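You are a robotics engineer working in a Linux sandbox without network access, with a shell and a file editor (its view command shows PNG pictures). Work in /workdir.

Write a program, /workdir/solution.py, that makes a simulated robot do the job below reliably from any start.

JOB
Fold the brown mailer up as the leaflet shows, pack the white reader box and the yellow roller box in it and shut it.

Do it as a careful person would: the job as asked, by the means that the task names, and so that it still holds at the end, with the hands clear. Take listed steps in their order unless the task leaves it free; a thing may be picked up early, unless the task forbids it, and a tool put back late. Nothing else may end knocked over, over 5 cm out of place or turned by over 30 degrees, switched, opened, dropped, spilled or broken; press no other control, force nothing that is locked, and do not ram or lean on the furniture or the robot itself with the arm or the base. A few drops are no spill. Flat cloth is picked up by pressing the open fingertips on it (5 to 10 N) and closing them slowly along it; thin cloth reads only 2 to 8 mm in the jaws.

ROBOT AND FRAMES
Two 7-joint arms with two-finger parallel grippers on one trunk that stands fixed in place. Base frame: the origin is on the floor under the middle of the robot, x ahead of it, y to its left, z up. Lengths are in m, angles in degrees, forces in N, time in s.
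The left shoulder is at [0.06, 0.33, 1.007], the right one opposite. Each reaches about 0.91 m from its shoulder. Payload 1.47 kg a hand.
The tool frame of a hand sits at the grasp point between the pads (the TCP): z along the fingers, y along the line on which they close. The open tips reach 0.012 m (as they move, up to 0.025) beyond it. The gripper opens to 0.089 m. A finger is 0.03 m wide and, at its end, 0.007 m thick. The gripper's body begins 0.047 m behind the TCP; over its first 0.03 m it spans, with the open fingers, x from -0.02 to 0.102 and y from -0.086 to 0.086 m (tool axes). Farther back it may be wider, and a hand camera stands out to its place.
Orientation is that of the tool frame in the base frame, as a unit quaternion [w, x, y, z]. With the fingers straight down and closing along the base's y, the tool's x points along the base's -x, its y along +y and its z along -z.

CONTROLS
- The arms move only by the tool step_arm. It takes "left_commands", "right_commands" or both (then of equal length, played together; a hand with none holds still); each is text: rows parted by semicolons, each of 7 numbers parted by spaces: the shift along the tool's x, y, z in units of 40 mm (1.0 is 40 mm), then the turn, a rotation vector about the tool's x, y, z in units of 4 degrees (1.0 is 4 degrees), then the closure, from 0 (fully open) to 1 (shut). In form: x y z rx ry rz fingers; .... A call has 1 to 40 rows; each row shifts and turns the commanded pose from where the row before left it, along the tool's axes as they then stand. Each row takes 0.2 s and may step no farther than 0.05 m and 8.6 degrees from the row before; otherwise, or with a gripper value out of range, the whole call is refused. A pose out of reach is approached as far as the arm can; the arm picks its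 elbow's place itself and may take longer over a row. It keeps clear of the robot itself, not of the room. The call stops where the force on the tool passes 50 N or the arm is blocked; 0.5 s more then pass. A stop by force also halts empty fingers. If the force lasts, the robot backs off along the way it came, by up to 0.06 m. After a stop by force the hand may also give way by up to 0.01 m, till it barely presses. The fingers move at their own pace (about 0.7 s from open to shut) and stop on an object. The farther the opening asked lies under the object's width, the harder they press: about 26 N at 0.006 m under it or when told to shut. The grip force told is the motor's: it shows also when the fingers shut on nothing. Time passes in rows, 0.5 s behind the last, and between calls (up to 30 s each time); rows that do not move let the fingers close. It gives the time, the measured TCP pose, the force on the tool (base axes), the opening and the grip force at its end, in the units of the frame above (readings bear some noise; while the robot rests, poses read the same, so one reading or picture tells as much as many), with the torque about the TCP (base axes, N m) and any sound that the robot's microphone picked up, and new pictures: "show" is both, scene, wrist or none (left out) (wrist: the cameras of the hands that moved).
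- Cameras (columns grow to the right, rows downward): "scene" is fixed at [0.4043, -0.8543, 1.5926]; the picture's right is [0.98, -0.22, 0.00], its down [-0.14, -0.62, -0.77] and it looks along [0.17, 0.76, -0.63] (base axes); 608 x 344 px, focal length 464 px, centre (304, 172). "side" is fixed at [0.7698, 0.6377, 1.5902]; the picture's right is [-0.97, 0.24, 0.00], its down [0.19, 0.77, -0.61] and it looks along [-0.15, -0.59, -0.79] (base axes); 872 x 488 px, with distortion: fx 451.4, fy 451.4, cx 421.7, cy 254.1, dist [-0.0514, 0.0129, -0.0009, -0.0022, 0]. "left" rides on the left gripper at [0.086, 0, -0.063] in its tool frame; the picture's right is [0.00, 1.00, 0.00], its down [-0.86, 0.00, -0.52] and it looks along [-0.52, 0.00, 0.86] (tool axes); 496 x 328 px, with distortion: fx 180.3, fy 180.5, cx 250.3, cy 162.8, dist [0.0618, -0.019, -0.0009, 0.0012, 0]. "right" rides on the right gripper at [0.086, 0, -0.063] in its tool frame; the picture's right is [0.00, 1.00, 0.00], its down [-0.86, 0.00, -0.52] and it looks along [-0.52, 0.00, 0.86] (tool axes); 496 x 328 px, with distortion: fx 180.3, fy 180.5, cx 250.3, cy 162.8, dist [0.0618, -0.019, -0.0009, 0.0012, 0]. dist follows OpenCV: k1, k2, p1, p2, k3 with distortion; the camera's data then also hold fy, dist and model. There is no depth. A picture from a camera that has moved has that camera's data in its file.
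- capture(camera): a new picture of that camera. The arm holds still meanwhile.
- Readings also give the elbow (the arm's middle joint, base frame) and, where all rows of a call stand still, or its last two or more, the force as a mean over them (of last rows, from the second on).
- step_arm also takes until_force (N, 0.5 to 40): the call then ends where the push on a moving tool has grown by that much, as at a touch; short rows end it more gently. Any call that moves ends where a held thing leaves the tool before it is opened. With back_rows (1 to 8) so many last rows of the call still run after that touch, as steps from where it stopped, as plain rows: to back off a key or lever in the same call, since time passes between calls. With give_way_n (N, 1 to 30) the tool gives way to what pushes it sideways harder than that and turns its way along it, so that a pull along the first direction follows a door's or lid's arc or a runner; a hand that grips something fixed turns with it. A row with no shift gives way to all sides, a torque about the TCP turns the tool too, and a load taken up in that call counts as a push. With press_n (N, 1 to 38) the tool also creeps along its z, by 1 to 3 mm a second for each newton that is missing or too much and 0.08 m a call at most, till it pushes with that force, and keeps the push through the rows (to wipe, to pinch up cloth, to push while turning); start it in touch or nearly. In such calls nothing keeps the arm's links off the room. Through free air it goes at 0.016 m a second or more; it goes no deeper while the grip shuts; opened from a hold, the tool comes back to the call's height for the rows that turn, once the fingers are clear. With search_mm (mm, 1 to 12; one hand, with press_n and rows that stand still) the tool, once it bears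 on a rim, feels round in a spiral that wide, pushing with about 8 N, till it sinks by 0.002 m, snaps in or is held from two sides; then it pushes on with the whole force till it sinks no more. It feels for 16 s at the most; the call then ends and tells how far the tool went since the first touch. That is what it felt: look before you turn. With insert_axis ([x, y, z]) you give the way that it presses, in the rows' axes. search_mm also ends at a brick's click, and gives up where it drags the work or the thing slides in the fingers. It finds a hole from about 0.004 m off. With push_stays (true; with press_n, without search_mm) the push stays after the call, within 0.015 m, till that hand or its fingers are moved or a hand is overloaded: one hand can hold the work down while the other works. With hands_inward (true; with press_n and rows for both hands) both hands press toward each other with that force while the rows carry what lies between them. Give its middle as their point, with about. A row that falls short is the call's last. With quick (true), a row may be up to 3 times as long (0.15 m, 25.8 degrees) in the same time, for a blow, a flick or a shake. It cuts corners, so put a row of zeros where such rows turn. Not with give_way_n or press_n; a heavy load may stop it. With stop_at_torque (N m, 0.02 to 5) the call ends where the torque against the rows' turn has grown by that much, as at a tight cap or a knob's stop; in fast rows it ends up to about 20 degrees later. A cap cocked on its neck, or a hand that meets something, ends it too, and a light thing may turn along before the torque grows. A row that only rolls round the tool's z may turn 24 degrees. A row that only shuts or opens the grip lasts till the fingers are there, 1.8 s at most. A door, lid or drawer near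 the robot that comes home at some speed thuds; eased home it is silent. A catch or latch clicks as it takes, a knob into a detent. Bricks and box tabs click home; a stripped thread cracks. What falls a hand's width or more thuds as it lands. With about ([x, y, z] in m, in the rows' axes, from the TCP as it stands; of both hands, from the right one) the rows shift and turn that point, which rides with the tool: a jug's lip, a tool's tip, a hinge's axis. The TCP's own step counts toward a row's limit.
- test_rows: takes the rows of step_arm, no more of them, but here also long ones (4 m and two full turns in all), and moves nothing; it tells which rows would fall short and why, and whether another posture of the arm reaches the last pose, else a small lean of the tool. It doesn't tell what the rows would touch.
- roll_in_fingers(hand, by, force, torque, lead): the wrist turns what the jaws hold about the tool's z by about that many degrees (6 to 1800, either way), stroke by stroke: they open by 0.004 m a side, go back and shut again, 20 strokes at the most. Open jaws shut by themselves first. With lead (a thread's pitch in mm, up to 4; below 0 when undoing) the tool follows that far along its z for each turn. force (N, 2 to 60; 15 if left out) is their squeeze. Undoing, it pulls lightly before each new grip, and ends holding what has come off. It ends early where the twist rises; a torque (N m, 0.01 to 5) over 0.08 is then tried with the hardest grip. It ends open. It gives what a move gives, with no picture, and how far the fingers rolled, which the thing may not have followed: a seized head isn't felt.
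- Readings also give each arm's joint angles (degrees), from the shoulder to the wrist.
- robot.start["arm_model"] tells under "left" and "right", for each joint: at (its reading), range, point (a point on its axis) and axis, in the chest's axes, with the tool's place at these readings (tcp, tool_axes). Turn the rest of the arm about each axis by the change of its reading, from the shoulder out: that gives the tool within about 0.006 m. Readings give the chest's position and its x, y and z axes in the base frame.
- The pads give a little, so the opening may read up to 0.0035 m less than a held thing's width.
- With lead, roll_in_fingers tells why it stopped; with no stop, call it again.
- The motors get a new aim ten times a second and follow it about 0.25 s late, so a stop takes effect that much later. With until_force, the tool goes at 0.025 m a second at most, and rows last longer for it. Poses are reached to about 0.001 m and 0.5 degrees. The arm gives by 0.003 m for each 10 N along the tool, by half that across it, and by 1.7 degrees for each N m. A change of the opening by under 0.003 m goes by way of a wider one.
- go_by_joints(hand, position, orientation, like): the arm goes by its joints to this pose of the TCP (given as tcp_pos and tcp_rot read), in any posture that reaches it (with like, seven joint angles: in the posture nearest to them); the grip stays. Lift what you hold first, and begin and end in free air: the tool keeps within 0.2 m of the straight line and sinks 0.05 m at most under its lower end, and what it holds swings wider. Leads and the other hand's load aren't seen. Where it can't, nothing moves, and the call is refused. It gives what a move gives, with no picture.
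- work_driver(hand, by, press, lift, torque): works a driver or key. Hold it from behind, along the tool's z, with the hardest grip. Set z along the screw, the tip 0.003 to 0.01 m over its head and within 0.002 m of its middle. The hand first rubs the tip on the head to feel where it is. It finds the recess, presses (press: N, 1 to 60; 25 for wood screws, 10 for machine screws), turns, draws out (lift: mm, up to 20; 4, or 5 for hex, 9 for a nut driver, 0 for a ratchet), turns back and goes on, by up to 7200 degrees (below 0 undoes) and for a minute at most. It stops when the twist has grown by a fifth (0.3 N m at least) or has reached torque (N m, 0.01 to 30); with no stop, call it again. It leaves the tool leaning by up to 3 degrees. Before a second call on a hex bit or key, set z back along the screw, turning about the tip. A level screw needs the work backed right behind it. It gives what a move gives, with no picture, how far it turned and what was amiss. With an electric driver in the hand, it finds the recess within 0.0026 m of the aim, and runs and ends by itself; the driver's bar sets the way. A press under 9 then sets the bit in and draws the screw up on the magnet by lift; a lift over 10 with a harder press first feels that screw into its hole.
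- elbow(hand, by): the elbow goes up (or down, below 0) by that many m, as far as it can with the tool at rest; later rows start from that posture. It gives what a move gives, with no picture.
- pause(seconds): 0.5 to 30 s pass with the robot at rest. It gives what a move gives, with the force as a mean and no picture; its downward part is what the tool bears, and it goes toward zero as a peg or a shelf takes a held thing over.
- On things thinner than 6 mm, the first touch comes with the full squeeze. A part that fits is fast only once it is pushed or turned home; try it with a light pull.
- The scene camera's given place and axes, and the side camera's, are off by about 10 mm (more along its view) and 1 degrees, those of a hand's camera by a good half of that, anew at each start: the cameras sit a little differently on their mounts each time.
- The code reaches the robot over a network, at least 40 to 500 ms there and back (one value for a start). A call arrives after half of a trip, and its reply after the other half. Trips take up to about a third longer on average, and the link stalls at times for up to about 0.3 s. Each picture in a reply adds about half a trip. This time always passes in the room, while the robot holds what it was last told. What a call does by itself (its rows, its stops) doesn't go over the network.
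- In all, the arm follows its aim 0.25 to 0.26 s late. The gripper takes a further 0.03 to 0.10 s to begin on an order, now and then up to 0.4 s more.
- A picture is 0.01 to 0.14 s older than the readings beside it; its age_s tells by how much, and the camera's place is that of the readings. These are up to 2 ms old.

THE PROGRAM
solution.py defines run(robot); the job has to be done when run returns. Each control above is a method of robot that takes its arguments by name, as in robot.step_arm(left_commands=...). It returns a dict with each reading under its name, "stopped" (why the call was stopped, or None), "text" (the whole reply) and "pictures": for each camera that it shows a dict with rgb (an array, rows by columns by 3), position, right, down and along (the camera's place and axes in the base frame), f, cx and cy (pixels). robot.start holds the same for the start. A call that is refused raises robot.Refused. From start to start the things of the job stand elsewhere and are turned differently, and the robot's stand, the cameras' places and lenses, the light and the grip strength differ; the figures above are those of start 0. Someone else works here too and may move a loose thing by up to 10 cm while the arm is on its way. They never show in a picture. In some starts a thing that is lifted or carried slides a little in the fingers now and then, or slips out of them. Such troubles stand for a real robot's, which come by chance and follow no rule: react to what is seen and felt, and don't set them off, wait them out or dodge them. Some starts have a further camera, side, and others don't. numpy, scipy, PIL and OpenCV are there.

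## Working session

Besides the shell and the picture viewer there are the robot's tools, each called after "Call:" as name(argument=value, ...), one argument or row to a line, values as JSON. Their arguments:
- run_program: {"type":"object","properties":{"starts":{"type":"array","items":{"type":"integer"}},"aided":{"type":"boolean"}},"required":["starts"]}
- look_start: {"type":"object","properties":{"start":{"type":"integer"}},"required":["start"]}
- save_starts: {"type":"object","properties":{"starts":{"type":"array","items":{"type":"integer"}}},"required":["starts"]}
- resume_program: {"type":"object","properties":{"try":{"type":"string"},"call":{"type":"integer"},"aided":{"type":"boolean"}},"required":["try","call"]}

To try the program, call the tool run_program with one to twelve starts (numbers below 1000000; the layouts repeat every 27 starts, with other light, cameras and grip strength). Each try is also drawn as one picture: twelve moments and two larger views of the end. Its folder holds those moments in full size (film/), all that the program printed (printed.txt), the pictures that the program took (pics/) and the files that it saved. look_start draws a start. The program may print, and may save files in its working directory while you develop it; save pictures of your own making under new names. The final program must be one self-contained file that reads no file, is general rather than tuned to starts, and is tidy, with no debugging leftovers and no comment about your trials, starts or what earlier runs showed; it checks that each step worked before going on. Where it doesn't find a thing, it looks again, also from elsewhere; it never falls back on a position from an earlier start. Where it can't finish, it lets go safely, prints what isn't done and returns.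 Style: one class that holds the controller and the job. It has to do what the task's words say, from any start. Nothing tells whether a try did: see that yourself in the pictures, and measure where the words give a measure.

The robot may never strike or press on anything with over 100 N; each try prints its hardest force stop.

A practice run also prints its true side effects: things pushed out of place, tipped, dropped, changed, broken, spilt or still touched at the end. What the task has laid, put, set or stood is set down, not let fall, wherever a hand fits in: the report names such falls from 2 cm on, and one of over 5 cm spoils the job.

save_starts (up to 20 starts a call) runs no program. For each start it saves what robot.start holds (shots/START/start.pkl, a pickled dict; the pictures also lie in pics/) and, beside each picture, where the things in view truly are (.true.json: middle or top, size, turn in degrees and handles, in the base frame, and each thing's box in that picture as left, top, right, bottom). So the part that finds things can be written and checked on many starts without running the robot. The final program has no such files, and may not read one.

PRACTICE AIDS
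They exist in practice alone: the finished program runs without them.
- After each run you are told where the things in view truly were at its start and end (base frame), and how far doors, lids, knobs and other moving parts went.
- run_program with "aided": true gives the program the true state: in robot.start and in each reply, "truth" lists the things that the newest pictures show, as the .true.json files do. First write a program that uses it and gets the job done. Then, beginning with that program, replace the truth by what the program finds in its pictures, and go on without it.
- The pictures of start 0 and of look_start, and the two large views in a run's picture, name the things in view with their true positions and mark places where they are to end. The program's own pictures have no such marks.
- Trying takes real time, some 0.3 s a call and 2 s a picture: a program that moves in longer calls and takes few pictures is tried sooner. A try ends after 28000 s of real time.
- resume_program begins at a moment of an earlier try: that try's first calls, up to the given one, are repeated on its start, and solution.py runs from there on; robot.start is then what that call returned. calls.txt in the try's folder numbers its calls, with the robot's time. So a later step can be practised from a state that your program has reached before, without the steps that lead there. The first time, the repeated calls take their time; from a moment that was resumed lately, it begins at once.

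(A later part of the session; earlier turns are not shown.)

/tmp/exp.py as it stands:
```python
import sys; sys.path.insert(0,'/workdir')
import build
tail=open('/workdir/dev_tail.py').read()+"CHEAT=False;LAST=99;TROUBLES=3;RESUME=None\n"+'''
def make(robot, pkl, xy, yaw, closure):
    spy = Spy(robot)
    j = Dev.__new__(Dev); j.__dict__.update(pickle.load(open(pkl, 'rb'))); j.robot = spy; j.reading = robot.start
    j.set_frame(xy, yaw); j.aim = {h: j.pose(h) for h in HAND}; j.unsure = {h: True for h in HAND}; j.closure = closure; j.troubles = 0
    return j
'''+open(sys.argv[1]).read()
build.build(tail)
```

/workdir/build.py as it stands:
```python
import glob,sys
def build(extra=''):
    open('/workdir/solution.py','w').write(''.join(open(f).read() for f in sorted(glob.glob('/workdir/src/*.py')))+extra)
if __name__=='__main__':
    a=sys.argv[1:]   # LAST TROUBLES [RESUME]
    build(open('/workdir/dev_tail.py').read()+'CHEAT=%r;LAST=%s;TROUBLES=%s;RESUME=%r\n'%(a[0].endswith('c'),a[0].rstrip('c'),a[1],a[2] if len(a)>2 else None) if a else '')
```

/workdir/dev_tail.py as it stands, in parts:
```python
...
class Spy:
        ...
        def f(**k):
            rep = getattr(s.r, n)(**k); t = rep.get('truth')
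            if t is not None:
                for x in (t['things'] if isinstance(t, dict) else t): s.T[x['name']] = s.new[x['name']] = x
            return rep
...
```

```bash
cd /workdir; sed -n 196,440p src/50_fold.py
```

```text
    def fold_ear(self, side, end):
        """Sweep an ear of the back wall (end 1) or the front wall (end -1) far in."""
        height = 20 if end > 0 else 16

        def axes(angle):
            if end < 0:
                return downward(0, 12, 0)
            return downward(np.interp(angle, [0, 120], [0, -25]), np.interp(angle, [45, 135], [30, 15]),
                            np.interp(angle, [60, 150], [0, -70]))

        def behind(angle, shift=(0, 0, 0), lean=None):
            radius = np.interp(angle, [0, 60, 100], [52, 45, 38] if end > 0 else [46, 40, 36])
            lean = lean or (np.interp(angle, [0, 90, 150], [0, 8, 20]) if end > 0 else 15)
            wall = WALL_V + height * sind(lean) / cosd(lean)
            point = EAR_U + radius * cosd(angle), end * (wall - radius * sind(angle)), height
            return self.at(touching(point, (-sind(angle), -end * cosd(angle), 0), axes(angle)) + shift,
                           axes(angle), side=side)

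        room = 14 if end > 0 else -30
        self.strokes(side, [behind(0, (u, room, z), 15) for u, z in ((60, 90), (25, 45), (0, 0))],
                     [behind(angle) for angle in (*range(0, 136, 15), 152)],
                     [behind(angle) for angle in (130, 110, 90, 70)] + [behind(70, (45, -5 * end, 70))])

    def fold_ears(self, side):
        if self.holds[side]:
            self.release(side)
        self.ready(side, 0)
        self.hold_front_wall(-side, 15)
        self.look()
        names = HAND[side] + ' front ear', HAND[side] + ' back ear'
        for name, end in zip(names, (-1, 1)):
            if self.angle[name] < 62:
                self.fold_ear(side, end)
                self.angle[name] = 76
        self.park(side)
        self.check(**{name: 62 for name in names}, back_wall=52)

    # ---------------------------------------------------------------- side walls

    def under_flap(self, side, v, point, lean=35, camera=180, depth=14):
        """Waypoint that sets the fingers' side, so far up from their tips, against a point given by u and z."""
        u, z = point + heading(-lean) * (15 * abs(cosd(camera)) + 11.5 * abs(sind(camera)))
        return self.at((u, v, z), downward(camera, lean, 0), 1, (0, 0, -depth), side)

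    @staticmethod
    def flap_end(angle, tilt=0):
        """u and z of the end of a straight side flap, with the mailer tipped up on that side by the tilt."""
        return np.array([-SIDE_U, HINGE_Z]) + 2 * SIDE_U * heading(tilt) + STRIP * heading(tilt + angle)

    def raise_side(self, side):
        """Tip the mailer by its front wall, get a finger under a side flap and bend it up, so that it stays raised."""
        def under(point, lean=35, depth=14):
            return self.under_flap(side, -10, point, lean, 180, depth)

        def lifting(angle):
            return under(self.flap_end(angle), np.interp(angle, [40, 85], [35, 0]),
                         np.interp(angle, [50, 80], [14, 22]))

        def tipped(tilt):
            return self.turned(self.on_front_wall(-side, 18, 1), (-side * SIDE_U, 0, 0), (0, -side, 0), tilt)

        if self.holds[side]:
            self.release(side)
        self.ready(side, 180)
        self.hold_front_wall(-side, 0)
        self.move({side: [under(np.array([245, 120]))]})
        self.look()
        self.move({-side: [tipped(tilt) for tilt in np.linspace(0, 9, 6)]})
        self.move({side: [under(self.flap_end(0, 9) + gap, depth=28) for gap in ((20, 10), (10, -3), (0, 0))]})
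        shares = np.linspace(0.1, 1, 10)
        self.move({side: [under(self.flap_end(40 * share, 9 * (1 - share)), depth=28 - 14 * share) for share in shares],
                   -side: [tipped(9 * (1 - share)) for share in shares]})
        self.strokes(side, [lifting(angle) for angle in range(45, 96, 5)],
                     [lifting(angle) for angle in range(85, 34, -10)]
                     + [under(self.flap_end(35) + (35, 10)), under(np.array([245, 170]))])
        name = HAND[side] + ' outer wall'
        self.angle[name] = 42
        self.check(**{name: 28})

    def on_ears(self, side, u, v, z, closure):
        return self.at((u, v, z), downward(-90, 9, -90), closure, side=side)

    def straddle_ears(self, side, v, z):
        """Come down astride of the tips of two ears that flare out, draw them in and go on down to a height."""
        high = max(z, 27)
        self.move({side: [self.on_ears(side, 102, v, high + rise, 0.6) for rise in (60, 30, 10, 0)]
                   + [self.on_ears(side, u, v, high, closure) for u, closure in ((100, 0.7), (97, 0.8), (94, 0.9))]
                   + [self.on_ears(side, 91.5, v, height, 0.9) for height in np.linspace(high, z + 1, 3)]})
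        self.settle(side, z)

    def pinch_ears(self, side, newtons=0):
        if newtons:
            self.push(side, newtons, (0, 0, -1), [self.here(side, closure=1)] * 3, push_stays=True)
        else:
            self.move({side: [self.here(side, closure=1)] * 2})
        self.check_grip(side, 'ears')
        self.holds[side] = 'ears'

    def drag_ears(self, side):
        """Pull pinched ears down till the fingers stand on the base. An ear that is down already slides in the jaws,
        unless the hand strays out of line with it; so the force grows by steps, and the hand is kept in line."""
        forces = 0, 14, 25, 33, 38, 38, 38, 38, 38
        for before, newtons in zip(forces, forces[1:]):
            trim = -1.3 * ARM_SHOVE * (newtons - before) * self.axes.T @ self.outward(side)
            trim[0] += 92.5 * side - self.tip(side)[0]
            self.push(side, newtons, (0, 0, -1), [self.here(side, trim * share) for share in (0.3, 0.7, 1, 1, 1)],
                      push_stays=True)
            if self.tip(side)[2] < LANDED + 1.5:
                return
        raise RuntimeError('the %s ears do not come down' % HAND[side])

    def ease_ears(self, side, rise):
        """Let pinched ears come up a little, so that the walls no longer lean inward."""
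        u, v, z = self.tip(side) * (side, 1, 1)
        self.move({side: [self.on_ears(side, u, v, height, 1) for height in (z, z + rise / 2)]})
        self.settle(side, z + rise)

    def leave_ears(self, side):
        u, v, z = self.tip(side) * (side, 1, 1)
        self.move({side: [self.on_ears(side, u, v, z + 1, closure) for closure in (self.closure[side], 0.91)]
                   + [self.on_ears(side, 93, v, height, 0.91) for height in np.linspace(z + 2, 50, 4)]
                   + [self.on_ears(side, 96, v, 62, 0.8), self.on_ears(side, 100, v, 110, 0.75)]})
        self.holds[side] = None
        self.angle.update({HAND[side] + ' front ear': 86, HAND[side] + ' back ear': 82})

    def square_walls(self):
        """Hold the front wall upright and pull the back wall up by the right ears; then the left ears keep them so.

        Neither may lean inward, where it or a wing of the lid would be in the way of the side flaps."""
        if not self.holds[LEFT]:
            self.raise_sunken_flaps()
        self.ready(RIGHT, -90)
        self.hold_front_wall(LEFT, 0)
        self.move({RIGHT: [self.on_ears(RIGHT, 125, -30, 150, 0.6), self.on_ears(RIGHT, 102, 6.5, 110, 0.6)],
                   LEFT: [self.on_front_wall(LEFT, 18, 1, angle) for angle in (80, 85, 91)]})
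        self.press(LEFT, 10, 5)
        self.angle.update({'front wall': 91, 'right front ear': 86, 'left front ear': 86})
        self.look('back wall')
        self.straddle_ears(RIGHT, 6.5, min(LANDED + (93.5 - self.angle['back wall']) / EAR_GAIN, 33))
        self.pinch_ears(RIGHT)
        self.drag_ears(RIGHT)
        self.ease_ears(RIGHT, 3.5)
        self.angle.update({'front wall': 90, 'back wall': 88, 'right front ear': 90, 'right back ear': 90,
                           'left back ear': 83, 'right outer wall': 27, 'left outer wall': 32})
        self.release(LEFT)
        self.ready(LEFT, -90)
        self.move({LEFT: [self.on_ears(LEFT, 110, -50, 140, 0.6), self.on_ears(LEFT, 102, 1, 110, 0.6)]})
        self.check(back_wall=83)
        self.straddle_ears(LEFT, 1, LANDED + 3)
        self.press(LEFT, 20)
        self.pinch_ears(LEFT, 22)
        self.leave_ears(RIGHT)
        self.park(RIGHT)
        self.angle.update({'back wall': 88, 'left front ear': 92, 'left back ear': 92, 'left outer wall': 25})
        self.check(back_wall=83)

    def raise_sunken_flaps(self):
        for side in HAND:
            self.ready(side, 180)
        self.look('left outer wall', 'right outer wall')
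        for side in (LEFT, RIGHT):
            if self.angle[HAND[side] + ' outer wall'] < 30:
                self.raise_side(side)
        if self.holds[RIGHT]:
            self.release(RIGHT)

    def roll_side(self, side):
        """Stand a side flap up, roll it over the ears between the open jaws and push its tabs into their slots."""
        def raising(angle):
            return self.under_flap(side, -30, self.flap_end(angle), np.interp(angle, [40, 80], [35, 0]),
                                   np.interp(angle, [60, 90], [180, 270]),
                                   np.interp(angle, [10, 25, 50, 80], [9, 14, 14, 22]))

        def astride(point, width, gap, depth=0.0):
            return self.at((point[0], -30, point[1]), downward(-90), closure_for(width),
                           (0, width / 2 + gap, -depth), side)

        def bending(angle, radius, width, gap, depth=0.0):
            point = np.array([SIDE_U, HINGE_Z + OUTER]) + radius * heading(90 + angle) + 1.25 * heading(angle)
            return astride(point, width, gap, depth)

        def folding(angle, radius):
            point = np.array([SIDE_U - TOP, HINGE_Z + OUTER]) + radius * heading(90 + angle) + 1.25 * heading(angle)
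            return astride(point, 100 - point[0], 0)

        def closing(width, z):
            return self.at((100.5 - width / 2, -30, z), downward(-90), closure_for(width), side=side)

        self.ready(side, 180)
        self.move({side: [self.under_flap(side, -30, np.array([245, 150]))]})
        self.look(HAND[side] + ' outer wall')
        start = np.clip(self.angle[HAND[side] + ' outer wall'], 15, 35) - 5
        self.move({side: [self.shifted(raising(start), (side * out, 0, rise)) for out, rise in ((30, 45), (18, 22))]})
        self.move({side: [raising(angle) for angle in np.linspace(start, 90, 16)]}, until_force=14)
        if self.reading['stopped']:
            raise RuntimeError('the %s flap cannot be stood up' % HAND[side])
        self.clicks = 0
        self.strokes(side, [bending(angle, 47, 0, 11.5, 7.5) for angle in range(5, 46, 5)],
                     [bending(45 + 4.5 * step, 44 + step / 2, 6.5 * step, 6) for step in range(1, 11)],
                     [folding(angle, 48 if angle < 130 else 50) for angle in range(100, 141, 10)]
                     + [closing(42, 20), closing(38, 11)],
                     [closing(*step) for step in ((31, 10), (26, 11), (21, 13), (17, 15), (13, 17), (10, 19))])
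        self.latch(side)
        self.angle.update({HAND[side] + ' ' + name: angle for name, angle in (
            ('outer wall', 90), ('wall top', 85), ('inner wall', 95), ('front ear', 90), ('back ear', 90))})

    def latch(self, side):
        """Drag the rolled wall down between the jaws, and press on its top, till both tabs have clicked."""
        def above(z, closure):
            return self.at((RIM_U, -30, z), downward(-90), closure, side=side)

        for _ in range(3):
            self.move({side: [above(20, 1)] * 2})
            if not 6 < self.opening(side) < 13:
                raise RuntimeError('the %s wall is not rolled in' % HAND[side])
            self.press(side, 34, 10)
            self.move({side: [above(20, 1), above(20, 0.75), above(20, 0.75), above(75, 0.75)]})
            if self.clicks < 2:
                self.move({side: [above(75, 1)] * 2 + [above(RIM_Z + 3, 1)]}, until_force=15)
                self.press(side, 25)
                self.move({side: [above(75, 1)]})
            if self.clicks >= 2:
                self.move({side: [self.here(side, (0, -10, 50))]})
                return self.park(side)
            self.move({side: [above(75, 0.7)] * 2 + [above(45, 0.7), above(20, 0.7)]}, until_force=15)
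            if self.reading['stopped']:
                raise RuntimeError('the %s wall has sprung open' % HAND[side])
        raise RuntimeError('the tabs of the %s wall did not click' % HAND[side])

    def roll_right_side(self):
        if self.holds[LEFT] != 'ears':
            self.square_walls()
        self.roll_side(RIGHT)

    def roll_left_side(self):
        self.hold_side_wall(RIGHT)
        if self.holds[LEFT]:
            self.leave_ears(LEFT)
        self.roll_side(LEFT)
        self.release(RIGHT)
```

```bash
cd /workdir; sed -n 175,215p runs/097_start3012/calls.txt | cut -c1-220; ls runs/097_start3012/pics | grep png | tail -40 | tr '\n' ' '; cat src/90_run.py
```

```text
175 301.2 s step_arm
176 306.2 s go_by_joints
177 308.2 s step_arm
178 308.3 s capture
179 308.5 s capture
180 311.3 s step_arm
181 312.1 s step_arm
182 314.0 s step_arm
183 315.4 s step_arm
184 317.8 s step_arm
185 320.1 s step_arm
186 320.3 s capture
187 320.4 s capture
188 322.6 s go_by_joints
189 324.3 s step_arm
190 324.4 s capture
191 324.6 s capture
192 326.8 s step_arm
193 333.6 s step_arm
194 335.0 s step_arm
195 336.0 s step_arm
196 337.4 s step_arm
197 338.8 s step_arm
198 340.4 s step_arm
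199 342.1 s go_by_joints
200 344.0 s go_by_joints
201 344.1 s capture
202 344.2 s capture
203 345.9 s go_by_joints
204 350.2 s go_by_joints
205 350.3 s capture
206 350.5 s capture
207 355.6 s step_arm
208 358.0 s step_arm
209 358.1 s capture
210 358.2 s capture
211 360.2 s step_arm
212 362.4 s step_arm
213 365.0 s step_arm
214 367.8 s step_arm
215 370.4 s step_arm
292_right.png 293_left.png 296_right.png 297_left.png 308_right.png 309_left.png 312_right.png 313_left.png 316_right.png 317_left.png 324_right.png 325_left.png 333_right.png 334_left.png 338_right.png 339_left.png 358_right.png 359_left.png 367_right.png 368_left.png 371_right.png 372_left.png 383_right.png 384_left.png 387_right.png 388_left.png 392_right.png 393_left.png 399_right.png 400_left.png 407_right.png 408_left.png 413_right.png 414_left.png 434_right.png 435_left.png 442_right.png 443_left.png 446_right.png 447_left.png 
    # ---------------------------------------------------------------- the job

    def stages(self):
        return [
            ('place the blank', self.place_blank),
            ('fold up the front wall', self.fold_front_wall),
            ('start the back crease', self.start_back_crease),
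            ('fold up the back wall', self.fold_back_wall),
            ('fold in the right ears', self.fold_ears, RIGHT),
            ('fold in the left ears', self.fold_ears, LEFT),
            ('raise the left side flap', self.raise_side, LEFT),
            ('raise the right side flap', self.raise_side, RIGHT),
            ('stand the walls upright', self.square_walls),
            ('roll in the right wall', self.roll_right_side),
            ('roll in the left wall', self.roll_left_side),
            *(('pack the ' + name, self.pack, name) for name in GOODS),
            ('fold the tuck flap', self.fold_tuck_flap),
            ('fold the right wing', self.fold_wing, RIGHT),
            ('fold the left wing', self.fold_wing, LEFT),
            ('shut the lid', self.shut_lid),
        ]

    def let_go(self):
        """Take both hands off the work and up to their stations. A hand that is hindered gets a second turn."""
        at_work = set(HAND)
        for side in 2 * sorted(HAND, key=lambda side: self.holds[side] is not None):
            try:
                if side in at_work:
                    self.release(side)
                    at_work.remove(side)
            except (RuntimeError, self.robot.Refused) as trouble:
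                print('While letting go:', trouble)
        if self.angle['right inner wall'] < 60:
            for name in PANELS:
                self.angle[name] = min([self.angle[name]] + [rest for end, rest in RESTS.items() if name.endswith(end)])

    def attempt(self, what, stage, *arguments):
        """Carry out a stage; after a mishap let go and begin it again. Tells whether it has worked."""
        for mishaps in range(4):
            self.mishaps = mishaps
            try:
                stage(*arguments)
                return True
            except (RuntimeError, self.robot.Refused) as trouble:
                print('Trying to %s: %s' % (what, trouble))
                self.let_go()
        return False

    def run(self):
        stages = self.stages()
        for index, stage in enumerate(stages):
            if not self.attempt(*stage):
                print('Not done:', ', '.join(stage[0] for stage in stages[index:]))
                return
        print('The mailer is folded, packed and shut.')


def run(robot):
    MailerJob(robot).run()
```

Call:
resume_program(
  try="097_start3012",
  call=0,
  aided=true,
)

```text
refused: call: 1 to 408 in that try
```

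```bash
cd /workdir; python /tmp/exp.py /tmp/peek.py; tail -12 solution.py; python - <<'E'
from PIL import Image
import glob
fs=sorted(glob.glob('runs/097_start3012/pics/*.png'))
fs=[f for f in fs if 150<=int(f.split('/')[-1][:3])<=215]
print([f.split('/')[-1] for f in fs])
E
```

```text
    j.set_frame(xy, yaw); j.aim = {h: j.pose(h) for h in HAND}; j.unsure = {h: True for h in HAND}; j.closure = closure; j.troubles = 0
    return j
def run(robot):
    print(robot.start['text'])
    seen={}
    for c in ('scene','side','left','right'):
        try:
            t=robot.capture(camera=c).get('truth')
            for x in (t['things'] if isinstance(t, dict) else t or []): seen[x['name']]=x
        except Exception as e: print(c,e)
    print({n[13:]:round(x['now']) for n,x in seen.items() if 'now' in x and n.startswith('brown mailer')})
    m=seen.get('brown mailer'); print(m and (m['centre'],m['yaw'],m['tilt']))
['152_right.png', '153_left.png', '160_right.png', '161_left.png', '169_right.png', '170_left.png', '174_right.png', '175_left.png', '181_right.png', '183_left.png', '188_right.png', '189_left.png', '210_right.png', '211_left.png']
```

Call:
resume_program(
  try="097_start3012",
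  call=193,
  aided=true,
)

```text
start 3012: the program ran to its end; ended at 334 s after 4 calls; force stops 0; side effects: spares is still touched; spares left front ear is still touched; spares left back ear is still touched; spares left side is still touched; spares right inner is still touched; picture: runs/098_start3012/film.png
truly, at the start (base frame, m): brown mailer middle [0.482, 0.138, 0.741], turned -88.0 degrees; white reader box middle [0.618, -0.132, 0.749], turned -2.0 degrees; brown mailer inside top [0.486, 0.138, 0.743], turned -88.0 degrees; yellow roller box middle [0.704, 0.342, 0.749], turned -111.0 degrees; brown mailer right inner wall middle [0.49, -0.058, 0.741], turned to 0.0 degrees (shut 90.0, open 0.0); brown mailer right wall top middle [0.489, -0.025, 0.741], turned to 0.0 degrees (shut 90.0, open 0.0); brown mailer right outer wall middle [0.487, 0.009, 0.741], turned to -0.0 degrees (shut 90.0, open 0.0); brown mailer right front ear middle [0.401, 0.015, 0.741], turned to -0.0 degrees (shut 90.0, open 0.0); blue battery middle [0.489, -0.214, 0.749], turned -124.0 degrees; brown mailer right back ear middle [0.573, 0.022, 0.741], turned to 0.0 degrees (shut 90.0, open 0.0); green display box middle [0.381, -0.211, 0.749], turned -63.0 degrees; brown mailer left front ear middle [0.391, 0.254, 0.741], turned to -0.0 degrees (shut 90.0, open 0.0); brown mailer left outer wall middle [0.476, 0.267, 0.741], turned to -0.0 degrees (shut 90.0, open 0.0); brown mailer left wall top middle [0.475, 0.301, 0.741], turned to 0.0 degrees (shut 90.0, open 0.0); brown mailer left inner wall middle [0.473, 0.334, 0.741], turned to 0.0 degrees (shut 90.0, open 0.0); brown mailer front wall middle [0.395, 0.134, 0.741], turned to 0.0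 degrees (shut 90.0, open 0.0)
truly, at the end (base frame, m): brown mailer middle [0.434, 0.073, 0.743], turned -92.0 degrees; white reader box middle [0.618, -0.132, 0.749], turned -2.0 degrees; brown mailer inside top [0.438, 0.072, 0.745], turned -92.0 degrees; yellow roller box middle [0.704, 0.342, 0.749], turned -111.0 degrees; brown mailer left front ear middle [0.406, 0.168, 0.77], turned to 92.1 degrees (shut 90.0, open 0.0); brown mailer left back ear middle [0.47, 0.166, 0.771], turned to 91.9 degrees (shut 90.0, open 0.0); brown mailer left outer wall middle [0.439, 0.2, 0.751], turned to 19.8 degrees (shut 90.0, open 0.0); brown mailer right inner wall middle [0.429, -0.061, 0.835], turned to 8.0 degrees (shut 90.0, open 0.0); brown mailer left wall top middle [0.44, 0.232, 0.762], turned to 1.1 degrees (shut 90.0, open 0.0); brown mailer right wall top middle [0.43, -0.055, 0.803], turned to 8.0 degrees (shut 90.0, open 0.0); brown mailer right lid wing middle [0.473, -0.036, 0.86], turned to 13.0 degrees (shut 90.0, open 0.0); brown mailer left inner wall middle [0.441, 0.263, 0.774], turned to 1.2 degrees (shut 90.0, open 0.0); brown mailer left lid wing middle [0.486, 0.182, 0.857], turned to 1.2 degrees (shut 90.0, open 0.0); brown mailer front wall middle [0.378, 0.075, 0.773], turned to 90.9 degrees (shut 90.0, open 0.0); brown mailer right outer wall middle [0.43, -0.04, 0.772], turned to 61.9 degrees (shut 90.0, open 0.0); brown mailer back wall middle [0.492, 0.071, 0.774], turned to 88.0 degrees (shut 90.0, open 0.0)
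truly, parts that move: brown mailer right inner wall turns from 90 (shut) to 0 (open) degrees: 0 at the start, 0 to 8 on the way, 8 at the end; brown mailer right wall top turns from 90 (shut) to 0 (open) degrees: 0 at the start, 0 to 8.4 on the way, 8 at the end; brown mailer right outer wall turns from 90 (shut) to 0 (open) degrees: -0 at the start, -0 to 90.5 on the way, 61.9 at the end; brown mailer right front ear turns from 90 (shut) to 0 (open) degrees: -0 at the start, -10.2 to 142.8 on the way, 85.6 at the end; brown mailer right back ear turns from 90 (shut) to 0 (open) degrees: 0 at the start, -4.7 to 136.3 on the way, 80.9 at the end; brown mailer left front ear turns from 90 (shut) to 0 (open) degrees: -0 at the start, -10.2 to 144.4 on the way, 92.1 at the end; brown mailer left outer wall turns from 90 (shut) to 0 (open) degrees: -0 at the start, -1.2 to 90.5 on the way, 19.8 at the end; brown mailer left wall top turns from 90 (shut) to 0 (open) degrees: 0 at the start, -0.2 to 8.5 on the way, 1.1 at the end
clock: 333.6
left_tcp_pos: [0.435, 0.1662, 0.7691]
left_tcp_rot: [0.084, 0.014, 0.996, -0.005]
left_force: [-0.3, 2.4, 20.1]
left_still pressing with: 22
left_moment: [-0.15, 0.16, -0.04]
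left_opening: 0.0036
left_grip_force: 17.8
left_joint angles: [21.0, 8.5, 1.9, 149.2, -14.0, 13.5, -145.4]
left_elbow: [0.1483, 0.2907, 1.2882]
right_tcp_pos: [0.4028, -0.083, 0.8696]
right_tcp_rot: [-0.011, 0.364, 0.931, 0.023]
right_force: [-1.5, -4.1, 0.9]
right_moment: [-0.02, 0.0, 0.05]
right_opening: 0.0
right_grip_force: 18.3
right_joint angles: [42.8, -1.8, -8.0, 136.8, 3.2, 43.6, -104.9]
right_elbow: [0.0955, -0.305, 1.301]
right joints allow a turn about the tool's z of: [280.0, -70.0]
chest position: [-0.0003, -0.0001, 1.007]
chest axes: [[1.0, 0.0, 0.0004], [0.0, 1.0, 0.0001], [-0.0004, -0.0001, 1.0]]
stopped in row 18 (right hand): the force on the tool changed by as much as was asked; the commanded pose now lies on the row's line, as far along as the tool got
{'left front ear': 92, 'left back ear': 92, 'left outer wall': 20, 'right inner wall': 8, 'left wall top': 1, 'right wall top': 8, 'right lid wing': 13, 'left inner wall': 1, 'left lid wing': 1, 'front wall': 91, 'right outer wall': 62, 'back wall': 88}
([0.434, 0.073, 0.743], -92.0, 1)
```

```bash
cd /workdir; ls runs/098_start3012/pics; python - <<'E'
from PIL import Image
import glob
fs=sorted(glob.glob('runs/098_start3012/pics/*.png'))
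ims=[Image.open(f).convert('RGB') for f in fs[-4:]]
print(fs[-4:],[i.size for i in ims])
W=Image.new('RGB',(1900,1300))
pos=[(0,0),(950,0),(0,650),(950,650)]
for i,p in zip(ims,pos):
    s=950/i.size[0]; W.paste(i.resize((950,int(i.size[1]*s)),Image.LANCZOS),p)
W.save('/tmp/v.png')
E
```

```text
228_scene.json
228_scene.png
229_side.json
229_side.png
230_left.json
230_left.png
231_right.json
231_right.png
['runs/098_start3012/pics/228_scene.png', 'runs/098_start3012/pics/229_side.png', 'runs/098_start3012/pics/230_left.png', 'runs/098_start3012/pics/231_right.png'] [(608, 344), (872, 488), (496, 328), (496, 328)]
```

View /tmp/v.png

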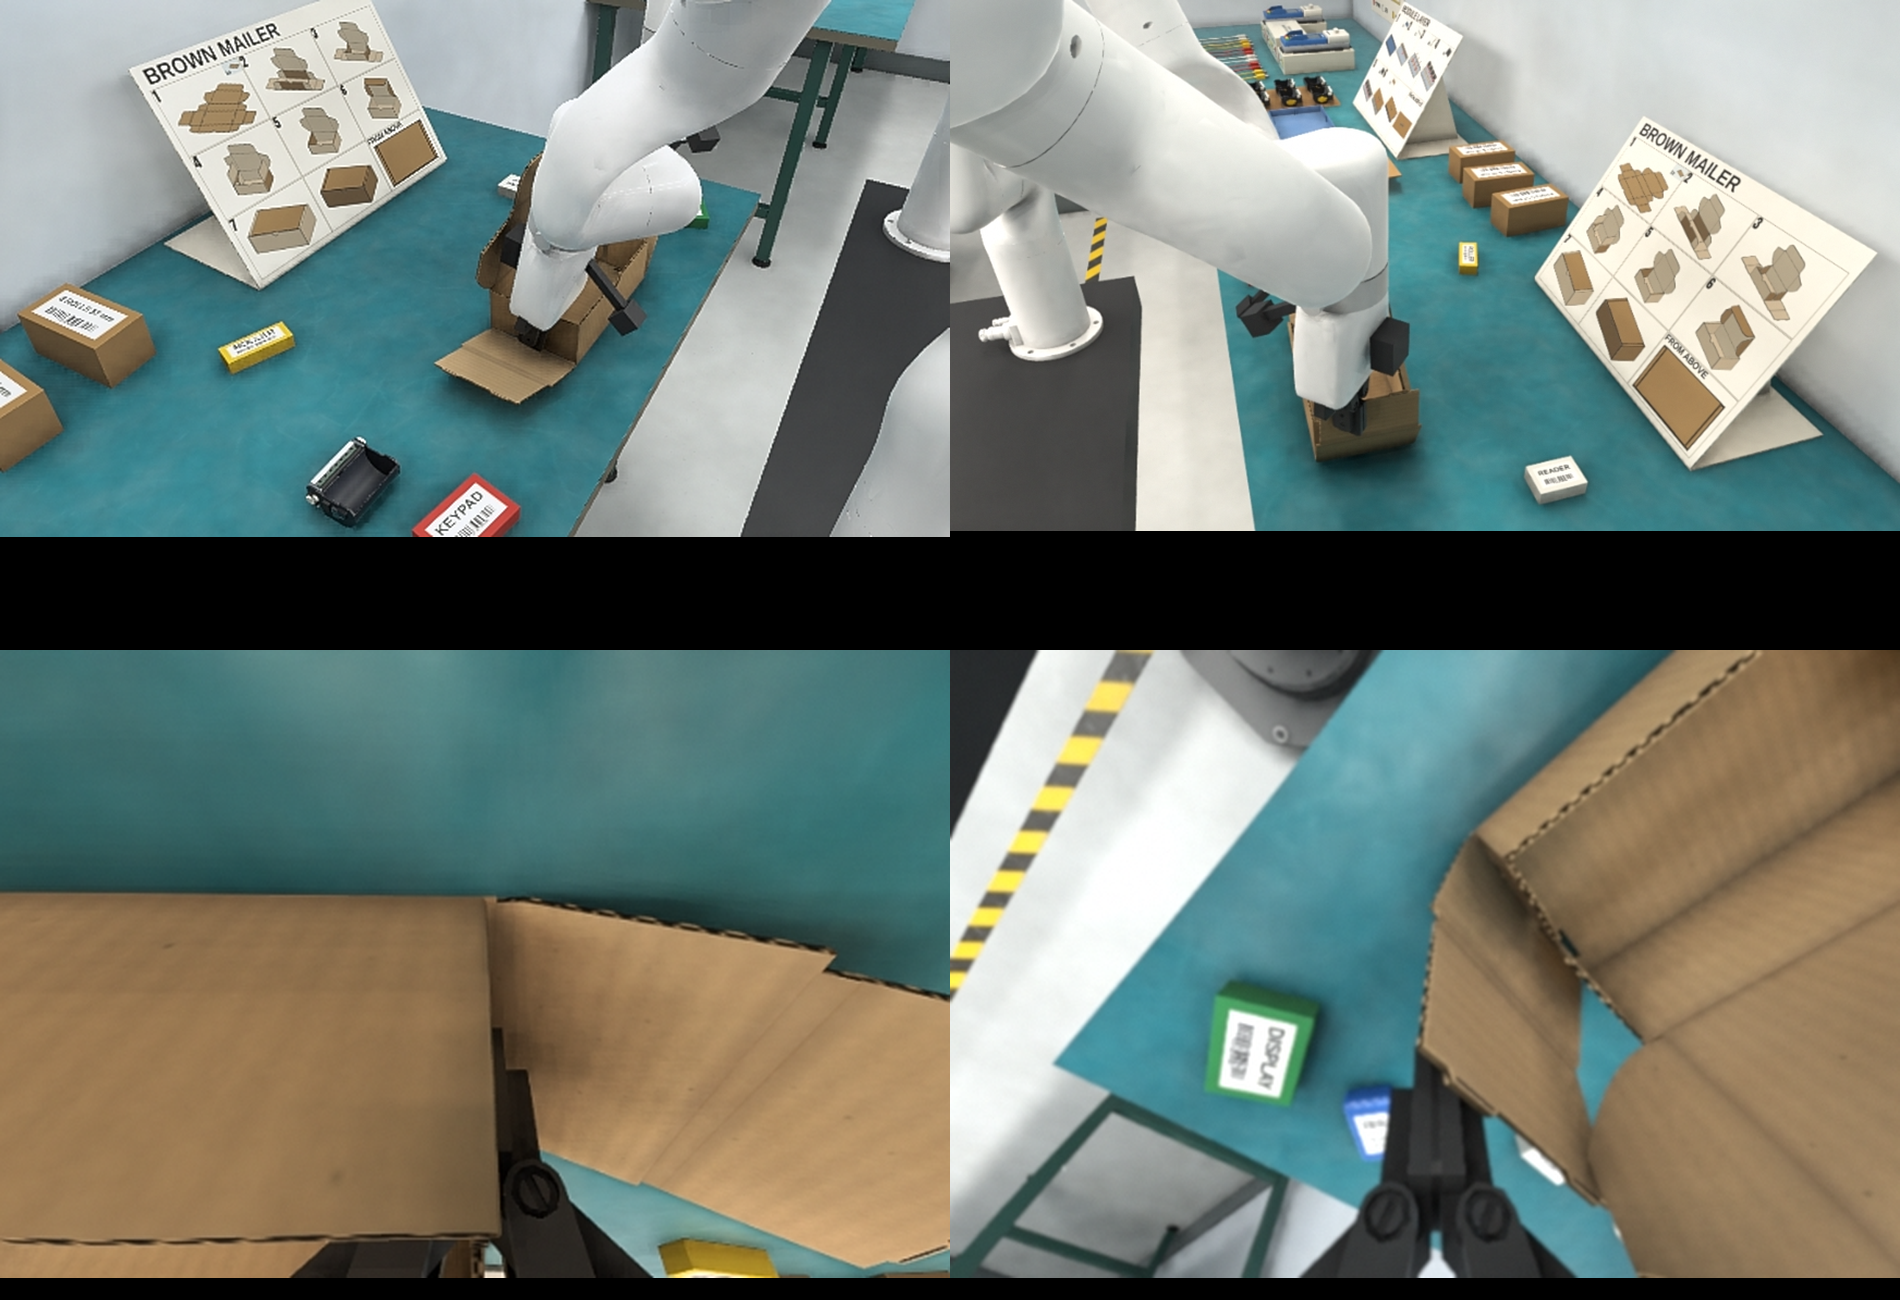

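```bash
cd /workdir; cat src/00_head.py | sed -n 1,110p; sed -n 1,195p src/50_fold.py
```

```text
"""Fold a roll-end mailer, pack the reader box and the roller box in it and shut it.

Lengths are in mm and angles in degrees. The mailer's frame has its origin on the bench under the
middle of the base panel, u to the right, v toward the lid and z up. A waypoint is a tuple of the
TCP's position, the tool's axes (both in the robot's frame) and the closure of the jaws.
"""
import re

import cv2
import numpy as np
from scipy import ndimage, sparse
from scipy.sparse.csgraph import dijkstra
from scipy.spatial.transform import Rotation

BENCH = 740.0
BENCH_COLOUR = (58, 120, 133)
CARD = 3.0
JAWS = 88.9
AREA = ((120, 1000), (-620, 620))  # the part of the bench that is searched, in x and y
ARM_STIFFNESS = 2.4  # N per mm
ARM_SHOVE = 0.23  # mm per N that a hand which presses down strays away from its shoulder
RIGHT, LEFT = 1, -1
HAND = {RIGHT: 'right', LEFT: 'left'}

# Creases of the blank, and the heights and lengths that follow from them.
SIDE_U, WALL_V, HINGE_Z = 98.3, 56.5, 1.2
OUTER, TOP, STRIP = 61.0, 6.9, 128.0
LID_Z, LID, WING_U, EAR_U = 62.0, 109.7, 86.6, 95.0
RIM_U, RIM_Z = 95.0, 63.5
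RESTS = {'front wall': 74, 'back wall': 65, 'ear': 76, 'outer wall': 42}  # how far up they stay by themselves
EAR_GAIN = 1.1  # degrees that a wall rises for each mm that the tip of its ear goes down
LANDED = 5.4  # height of the fingertips on the ears when they stand on the base
NOTCH = (131.0, 129.0)  # where a finger fits loosely between a back ear and a wing
FARTHEST_WRIST = {RIGHT: (270, 228), LEFT: (-30, 176)}  # u and v of each wrist when its arm is most stretched
EASY_REACH = 680.0  # level distance from a shoulder to its wrist

# Outlines beside the blank over which the fingers pass low while they fold it.
ELBOW_ROOM = (((-255, -35), (255, -35), (255, 15), (-255, 15)),
              ((-90, 200), (125, 200), (125, 250), (90, 292), (-90, 292)),
              ((-165, -125), (165, -125), (165, 105), (-165, 105)))

# The things to pack: the colour of each, the share of it that the label leaves, how well a find must match
# (2 is perfect), its size, and its place in the mailer along u.
GOODS = {
    'white reader box': dict(colour='white', share=0.85, match=1.55, size=(56, 40, 18), u=27),
    'yellow roller box': dict(colour='yellow', share=0.2, match=1.33, size=(78, 30, 18), u=-26),
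}

# Ways to take a box, the best first: the wrist's lean toward the camera, its tilt across, and the jaws' skew.
# Only a hand that leans toward its camera fits under the raised lid.
GRASPS = ([(lean, tilt, skew) for skew in (0, 15, -15) for tilt in (0, 12, -12) for lean in (12, 20)]
          + [(lean, tilt, 0) for tilt in (0, 12, -12) for lean in (0, -15, -30)])

# Spheres that enclose a hand behind its fingers: middle in tool axes, and radius.
HAND_SPHERES = np.array([[90, 0, -78, 28], [0, 0, -100, 60], [0, 52, -50, 22], [0, -52, -50, 22], [0, 0, -200, 48]])
NARROW = (15, 0, 0)  # the narrow side of the fingertips, in tool axes

# Corners of the shut fingertips in tool axes, from the middle of their end.
FINGER_CORNERS = np.array([[x, side * y, -h] for x in (-15, 15) for side in (-1, 1)
                           for y, h in ((4.6, 0), (11.5, 7.5))])


def sind(angle):
    return np.sin(np.radians(angle))


def cosd(angle):
    return np.cos(np.radians(angle))


def heading(angle):
    return np.array([cosd(angle), sind(angle)])


def wrap(angle, period=360):
    return (angle + period / 2) % period - period / 2


def rotation(axis, angle):
    """Matrix that turns about a unit axis."""
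    x, y, z = axis
    cross = np.array([[0, -z, y], [z, 0, -x], [-y, x, 0]])
    return np.eye(3) + sind(angle) * cross + (1 - cosd(angle)) * cross @ cross


def yawed(angle):
    return rotation((0, 0, 1), angle)


def blend(first, second, share):
    """Axes part of the way from the first to the second."""
    return first @ Rotation.from_rotvec(share * Rotation.from_matrix(first.T @ second).as_rotvec()).as_matrix()


def downward(camera, lean=0, toward=0):
    """Tool axes with the fingers down, the camera on one bearing and the wrist leaning toward another."""
    return yawed(toward) @ rotation((0, 1, 0), lean) @ yawed(camera - toward) @ np.diag([1., -1, -1])


def sideways(wrist, camera):
    """Tool axes with the wrist in one direction from the fingers and the camera nearest to another."""
    z = -np.array(wrist, float) / np.linalg.norm(wrist)
    x = np.array(camera, float) - z * (z @ camera)
    x /= np.linalg.norm(x)
    return np.column_stack([x, np.cross(z, x), z])


def tip_reach(closure):
    """How far the fingertips stand out beyond the TCP."""
    return np.sqrt(55 ** 2 - (JAWS * (1 - closure) / 2 - 9) ** 2) - 30.04

    # ---------------------------------------------------------------- taking and giving up holds

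    def bearing(self, side):
        """Bearing of the hand's camera: 0 is outward, away from the other arm, and 90 straight ahead."""
        x, y, _ = self.aim[side][1][:, 0]
        return np.degrees(np.arctan2(x, -side * y))

    def station(self, side, camera, out=200):
        """Waypoint high up beside the mailer, from where the hand sees it. The camera cannot face its own shoulder."""
        if -125 < camera < -20:
            camera = -125 if camera < -65 else -20
        return self.at((out, -30, 210), downward(camera), self.closure[side], side=side, place=(*self.origin[:2], -90))

    def park(self, side, out=200):
        """Go straight to the station, or by the joints if one of them comes to its end on the way."""
        station = self.station(side, self.bearing(side), out)
        try:
            self.move({side: [station]})
        except RuntimeError:
            if self.reading['stopped']:
                raise
            self.swing(side, station)

    def ready(self, side, camera):
        """Go to the station with the camera on a bearing."""
        if np.linalg.norm(self.aim[side][0] - self.station(side, camera)[0]) > 80:
            self.park(side)
        self.swing(side, self.station(side, camera))

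    def release(self, side):
        """Stop pressing, or lower a held box till it stands; open the jaws a little, back out and go to the station."""
        if self.holds[side] == 'box':
            self.move({side: [self.here(side, (0, 0, -self.tip(side)[2]))]}, until_force=4)
        position, axes = self.pose(side)
        if self.holds[side] == 'front wall':  # Jaws that have slid down it need room under them to open.
            position[2] += max(9 - self.tip(side)[2], 0)
        if self.opening(side) > JAWS * (1 - self.closure[side]) + 1.2:
            width = min(self.opening(side) + 28, JAWS)
            self.move({side: [(position, axes, self.closure[side])] + [(position, axes, closure_for(width))] * 2})
            if self.opening(side) < width - 14:
                self.move({side: [(position, axes, closure_for(min(width + 10, JAWS)))] * 4})
        way = np.array([0, 0, 1]) if self.holds[side] == 'flat' else -axes[:, 2]
        self.holds[side] = None
        if position[2] < BENCH + 200:
            self.move({side: [(position + back * way, axes, self.closure[side]) for back in (0, 85)]})
        self.park(side)

    def check_grip(self, side, what, least=1.2, most=6.5):
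        if not least < self.opening(side) < most:
            raise RuntimeError('the %s hand does not hold the %s' % (HAND[side], what))

    def hold_flat(self, point, axes, closure, newtons, want=None):
        """Pin the card to the bench with both fingertips of the left hand."""
        height = 6.5 + 15 * abs(axes[2, 0]) + (JAWS * (1 - closure) / 2 + 4.6) * abs(axes[2, 1])
        self.move({LEFT: [self.at((*point, height + rise), axes, closure) for rise in (60, 40, 25, 12, 5, 0)]})
        self.press(LEFT, newtons, 8, want)
        self.holds[LEFT], self.angle['base'] = 'flat', 0

    def on_front_wall(self, side, radius, closure, angle=75, tipped=0):
        """Waypoint astride of the front wall at an angle, with the base tipped up about the back crease."""
        grip = self.at((50, -WALL_V - radius * cosd(angle), HINGE_Z + radius * sind(angle)),
                       downward(0, 90 - angle, -90), closure, side=side)
        return self.turned(grip, (0, WALL_V, HINGE_Z), (-1, 0, 0), tipped)

    def hold_front_wall(self, side, newtons):
        """Grip the raised front wall from above, and press the mailer down by it."""
        if self.holds[side] != 'front wall':
            self.ready(side, 0)
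            self.look()
            angle, tipped = np.clip(self.angle['front wall'], 60, 90), self.angle['base']
            self.move({side: [self.on_front_wall(side, radius, 0.55, angle, tipped) for radius in (120, 90, 60, 40, 18)]
                       + [self.on_front_wall(side, 18, closure, 75, tipped) for closure in (0.8, 1, 1)]})
            self.check_grip(side, 'front wall')
            self.holds[side], self.angle['front wall'] = 'front wall', 75
        if newtons:
            self.press(side, newtons)

    def hold_side_wall(self, side):
        """Grip a finished side wall from above, and press the mailer down by it."""
        if self.holds[side] != 'side wall':
            self.ready(side, -90)
            self.look()
            self.move({side: [self.at((RIM_U, -22 - 0.3 * (z - 42), z), downward(-90, 18, -90), closure, side=side)
                              for z, closure in ((110, 0.7), (80, 0.7), (60, 0.7), (42, 0.7), (42, 1), (42, 1))]})
            self.check_grip(side, 'side wall', 6, 14)
            self.press(side, 18)
            self.holds[side] = 'side wall'

    # ---------------------------------------------------------------- front and back wall

    def lift_front_edge(self):
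        """Push against the blank's front edge with the narrow side of the fingers, and lift it by friction."""
        def at_edge(out, z):
            return self.at((35, -WALL_V - out, z), downward(90, 1, 90), 1, NARROW)

        self.move({RIGHT: [at_edge(out, z) for out, z in ((74, 60), (72, 15), (69, 6), (66, 1.2))]})
        self.settle(RIGHT, 0.4, NARROW)
        self.push(RIGHT, 15, (0, 1, 0), [self.here(RIGHT)] * 7)
        radius = -WALL_V - self.tip(RIGHT, NARROW)[1]
        if abs(radius - 60) > 7:
            raise RuntimeError('the finger missed the front edge')
        self.strokes(RIGHT, [at_edge(*swung(angle, min(radius, 61) - 9 + angle / 14))
                             for angle in (*range(3, 25, 3), *range(28, 57, 4))], [at_edge(*swung(56, 70))])
        self.move({RIGHT: [at_edge(90, 90)]})

    def fold_front_wall(self):
        """Lift the front wall by its edge, then get under it and bend it far over, so that it stays up."""
        def behind(angle, radius, u=80, lean=None):
            out, height = swung(angle, radius)
            lean = lean or np.interp(angle, [20, 40, 115, 150], [29, 35, 35, 17])
            return self.at((u, -WALL_V - out, height), downward(90, lean, -90), 1, NARROW)

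        self.ready(LEFT, 90)
        self.ready(RIGHT, 90)
        self.move({LEFT: [self.at((-15, 24, 130), downward(90, 15, 90), 0)],
                   RIGHT: [self.at((60, -130, 130), downward(90))]})
        if self.look('front wall') and self.angle['front wall'] < 5:
            self.place_blank()
            return self.fold_front_wall()
        self.hold_flat((-15, 24), downward(90, 20, 90), 0, 32 if self.mishaps else 37, (0, 6))
        self.look()
        for _ in range(4):
            if self.angle['front wall'] >= 16:
                break
            self.lift_front_edge()
            self.look('front wall')
        else:
            raise RuntimeError('the finger keeps slipping off the front edge')
        self.strokes(RIGHT, [behind(30, 82, 50, 15), behind(15, 76)]
                     + [behind(angle, 52) for angle in (*range(20, 141, 10), 149)],
                     [behind(angle, 54) for angle in range(135, 70, -15)] + [behind(75, 92)])
        self.angle['front wall'] = 75
        self.ready(RIGHT, 0)
        self.check(front_wall=62)

    def start_back_crease(self):
        """Pin the back wall and swing the base up by the front wall and down again, which leaves the lid raised."""
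        def swinging(angles):
            return {RIGHT: [self.on_front_wall(RIGHT, 18, 1, 75 - angle / 2, angle) for angle in angles]}

        if not self.holds[LEFT]:
            self.ready(LEFT, 90)
            self.ready(RIGHT, 0)
            self.look('base', 'back wall')
            if self.angle['back wall'] >= 14:
                return
        self.move({LEFT: [self.here(LEFT, (0, 0, 30))]})
        self.hold_flat((-30, 92), downward(90, 18, 90), 0, 30)
        if self.angle['back wall'] > 4:  # The crease is bent a little already, so the base has come up instead.
            self.angle['base'] = self.angle['back wall']
            self.look('base', 'back wall')
        self.hold_front_wall(RIGHT, 0)
        self.move(swinging(np.linspace(self.angle['base'] + 2, 58, 15)))
        self.move(swinging((50, 42, 34, 27)))
        self.release(LEFT)
        self.move(swinging(range(24, -1, -4)), until_force=10)  # If the wall has slid in the jaws, it lands early.
        self.angle.update({'base': 0, 'back wall': 20})
        self.ready(LEFT, 0)
        self.check(back_wall=14)

    def fold_back_wall(self):
        """Pin the left side flap, reach under the raised lid and bend the back wall far over with it."""
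        low, high = sideways((0.77, 0, 0.64), (-1, 0, 0)), sideways((0.88, 0.15, 0.45), (-0.3, 0, 1))

        def behind(angle, radius, u, axes):
            out, height = swung(angle, radius)
            return self.at(touching((u, WALL_V + out, height), (0, -sind(angle), cosd(angle)), axes)
                           + CARD / 2 * np.array([0, -sind(angle), cosd(angle)]), axes)

        def over(angle):
            axes = blend(high, downward(180, 28, 45), np.interp(angle, [95, 135], [0, 1]))
            return behind(angle, np.interp(angle, [75, 95, 115, 135, 145], [180, 150, 100, 60, 52]), 62, axes)

        self.ready(LEFT, 0)
        if not self.holds[RIGHT]:
            self.look('base', 'back wall')
        self.hold_flat((-205, 0), downward(180, 5, 180), 0.2, 25, (0, 0))
        self.release(RIGHT)
        self.look()
        self.ready(RIGHT, 150)
        approach = (190, 130), (150, 90), (115, 50), (100, 34), (76, 33)
        self.strokes(RIGHT, [self.at((u, 228, z), low) for u, z in approach],
                     [behind(angle, 182, 66, blend(low, high, min((angle - 18) / 24, 1)))
                      for angle in range(25, 66, 10)]
                     + [over(angle) for angle in (*range(75, 136, 10), 140, 145, 149)],
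                     [over(angle) for angle in range(145, 64, -10)] + [self.at((200, 130, 170), high)])
        self.angle['back wall'] = 71
        self.move({RIGHT: [self.station(RIGHT, 180, 230)]})
        self.ready(RIGHT, 0)
        self.release(LEFT)
        self.check(back_wall=60)

    # ---------------------------------------------------------------- ears
```

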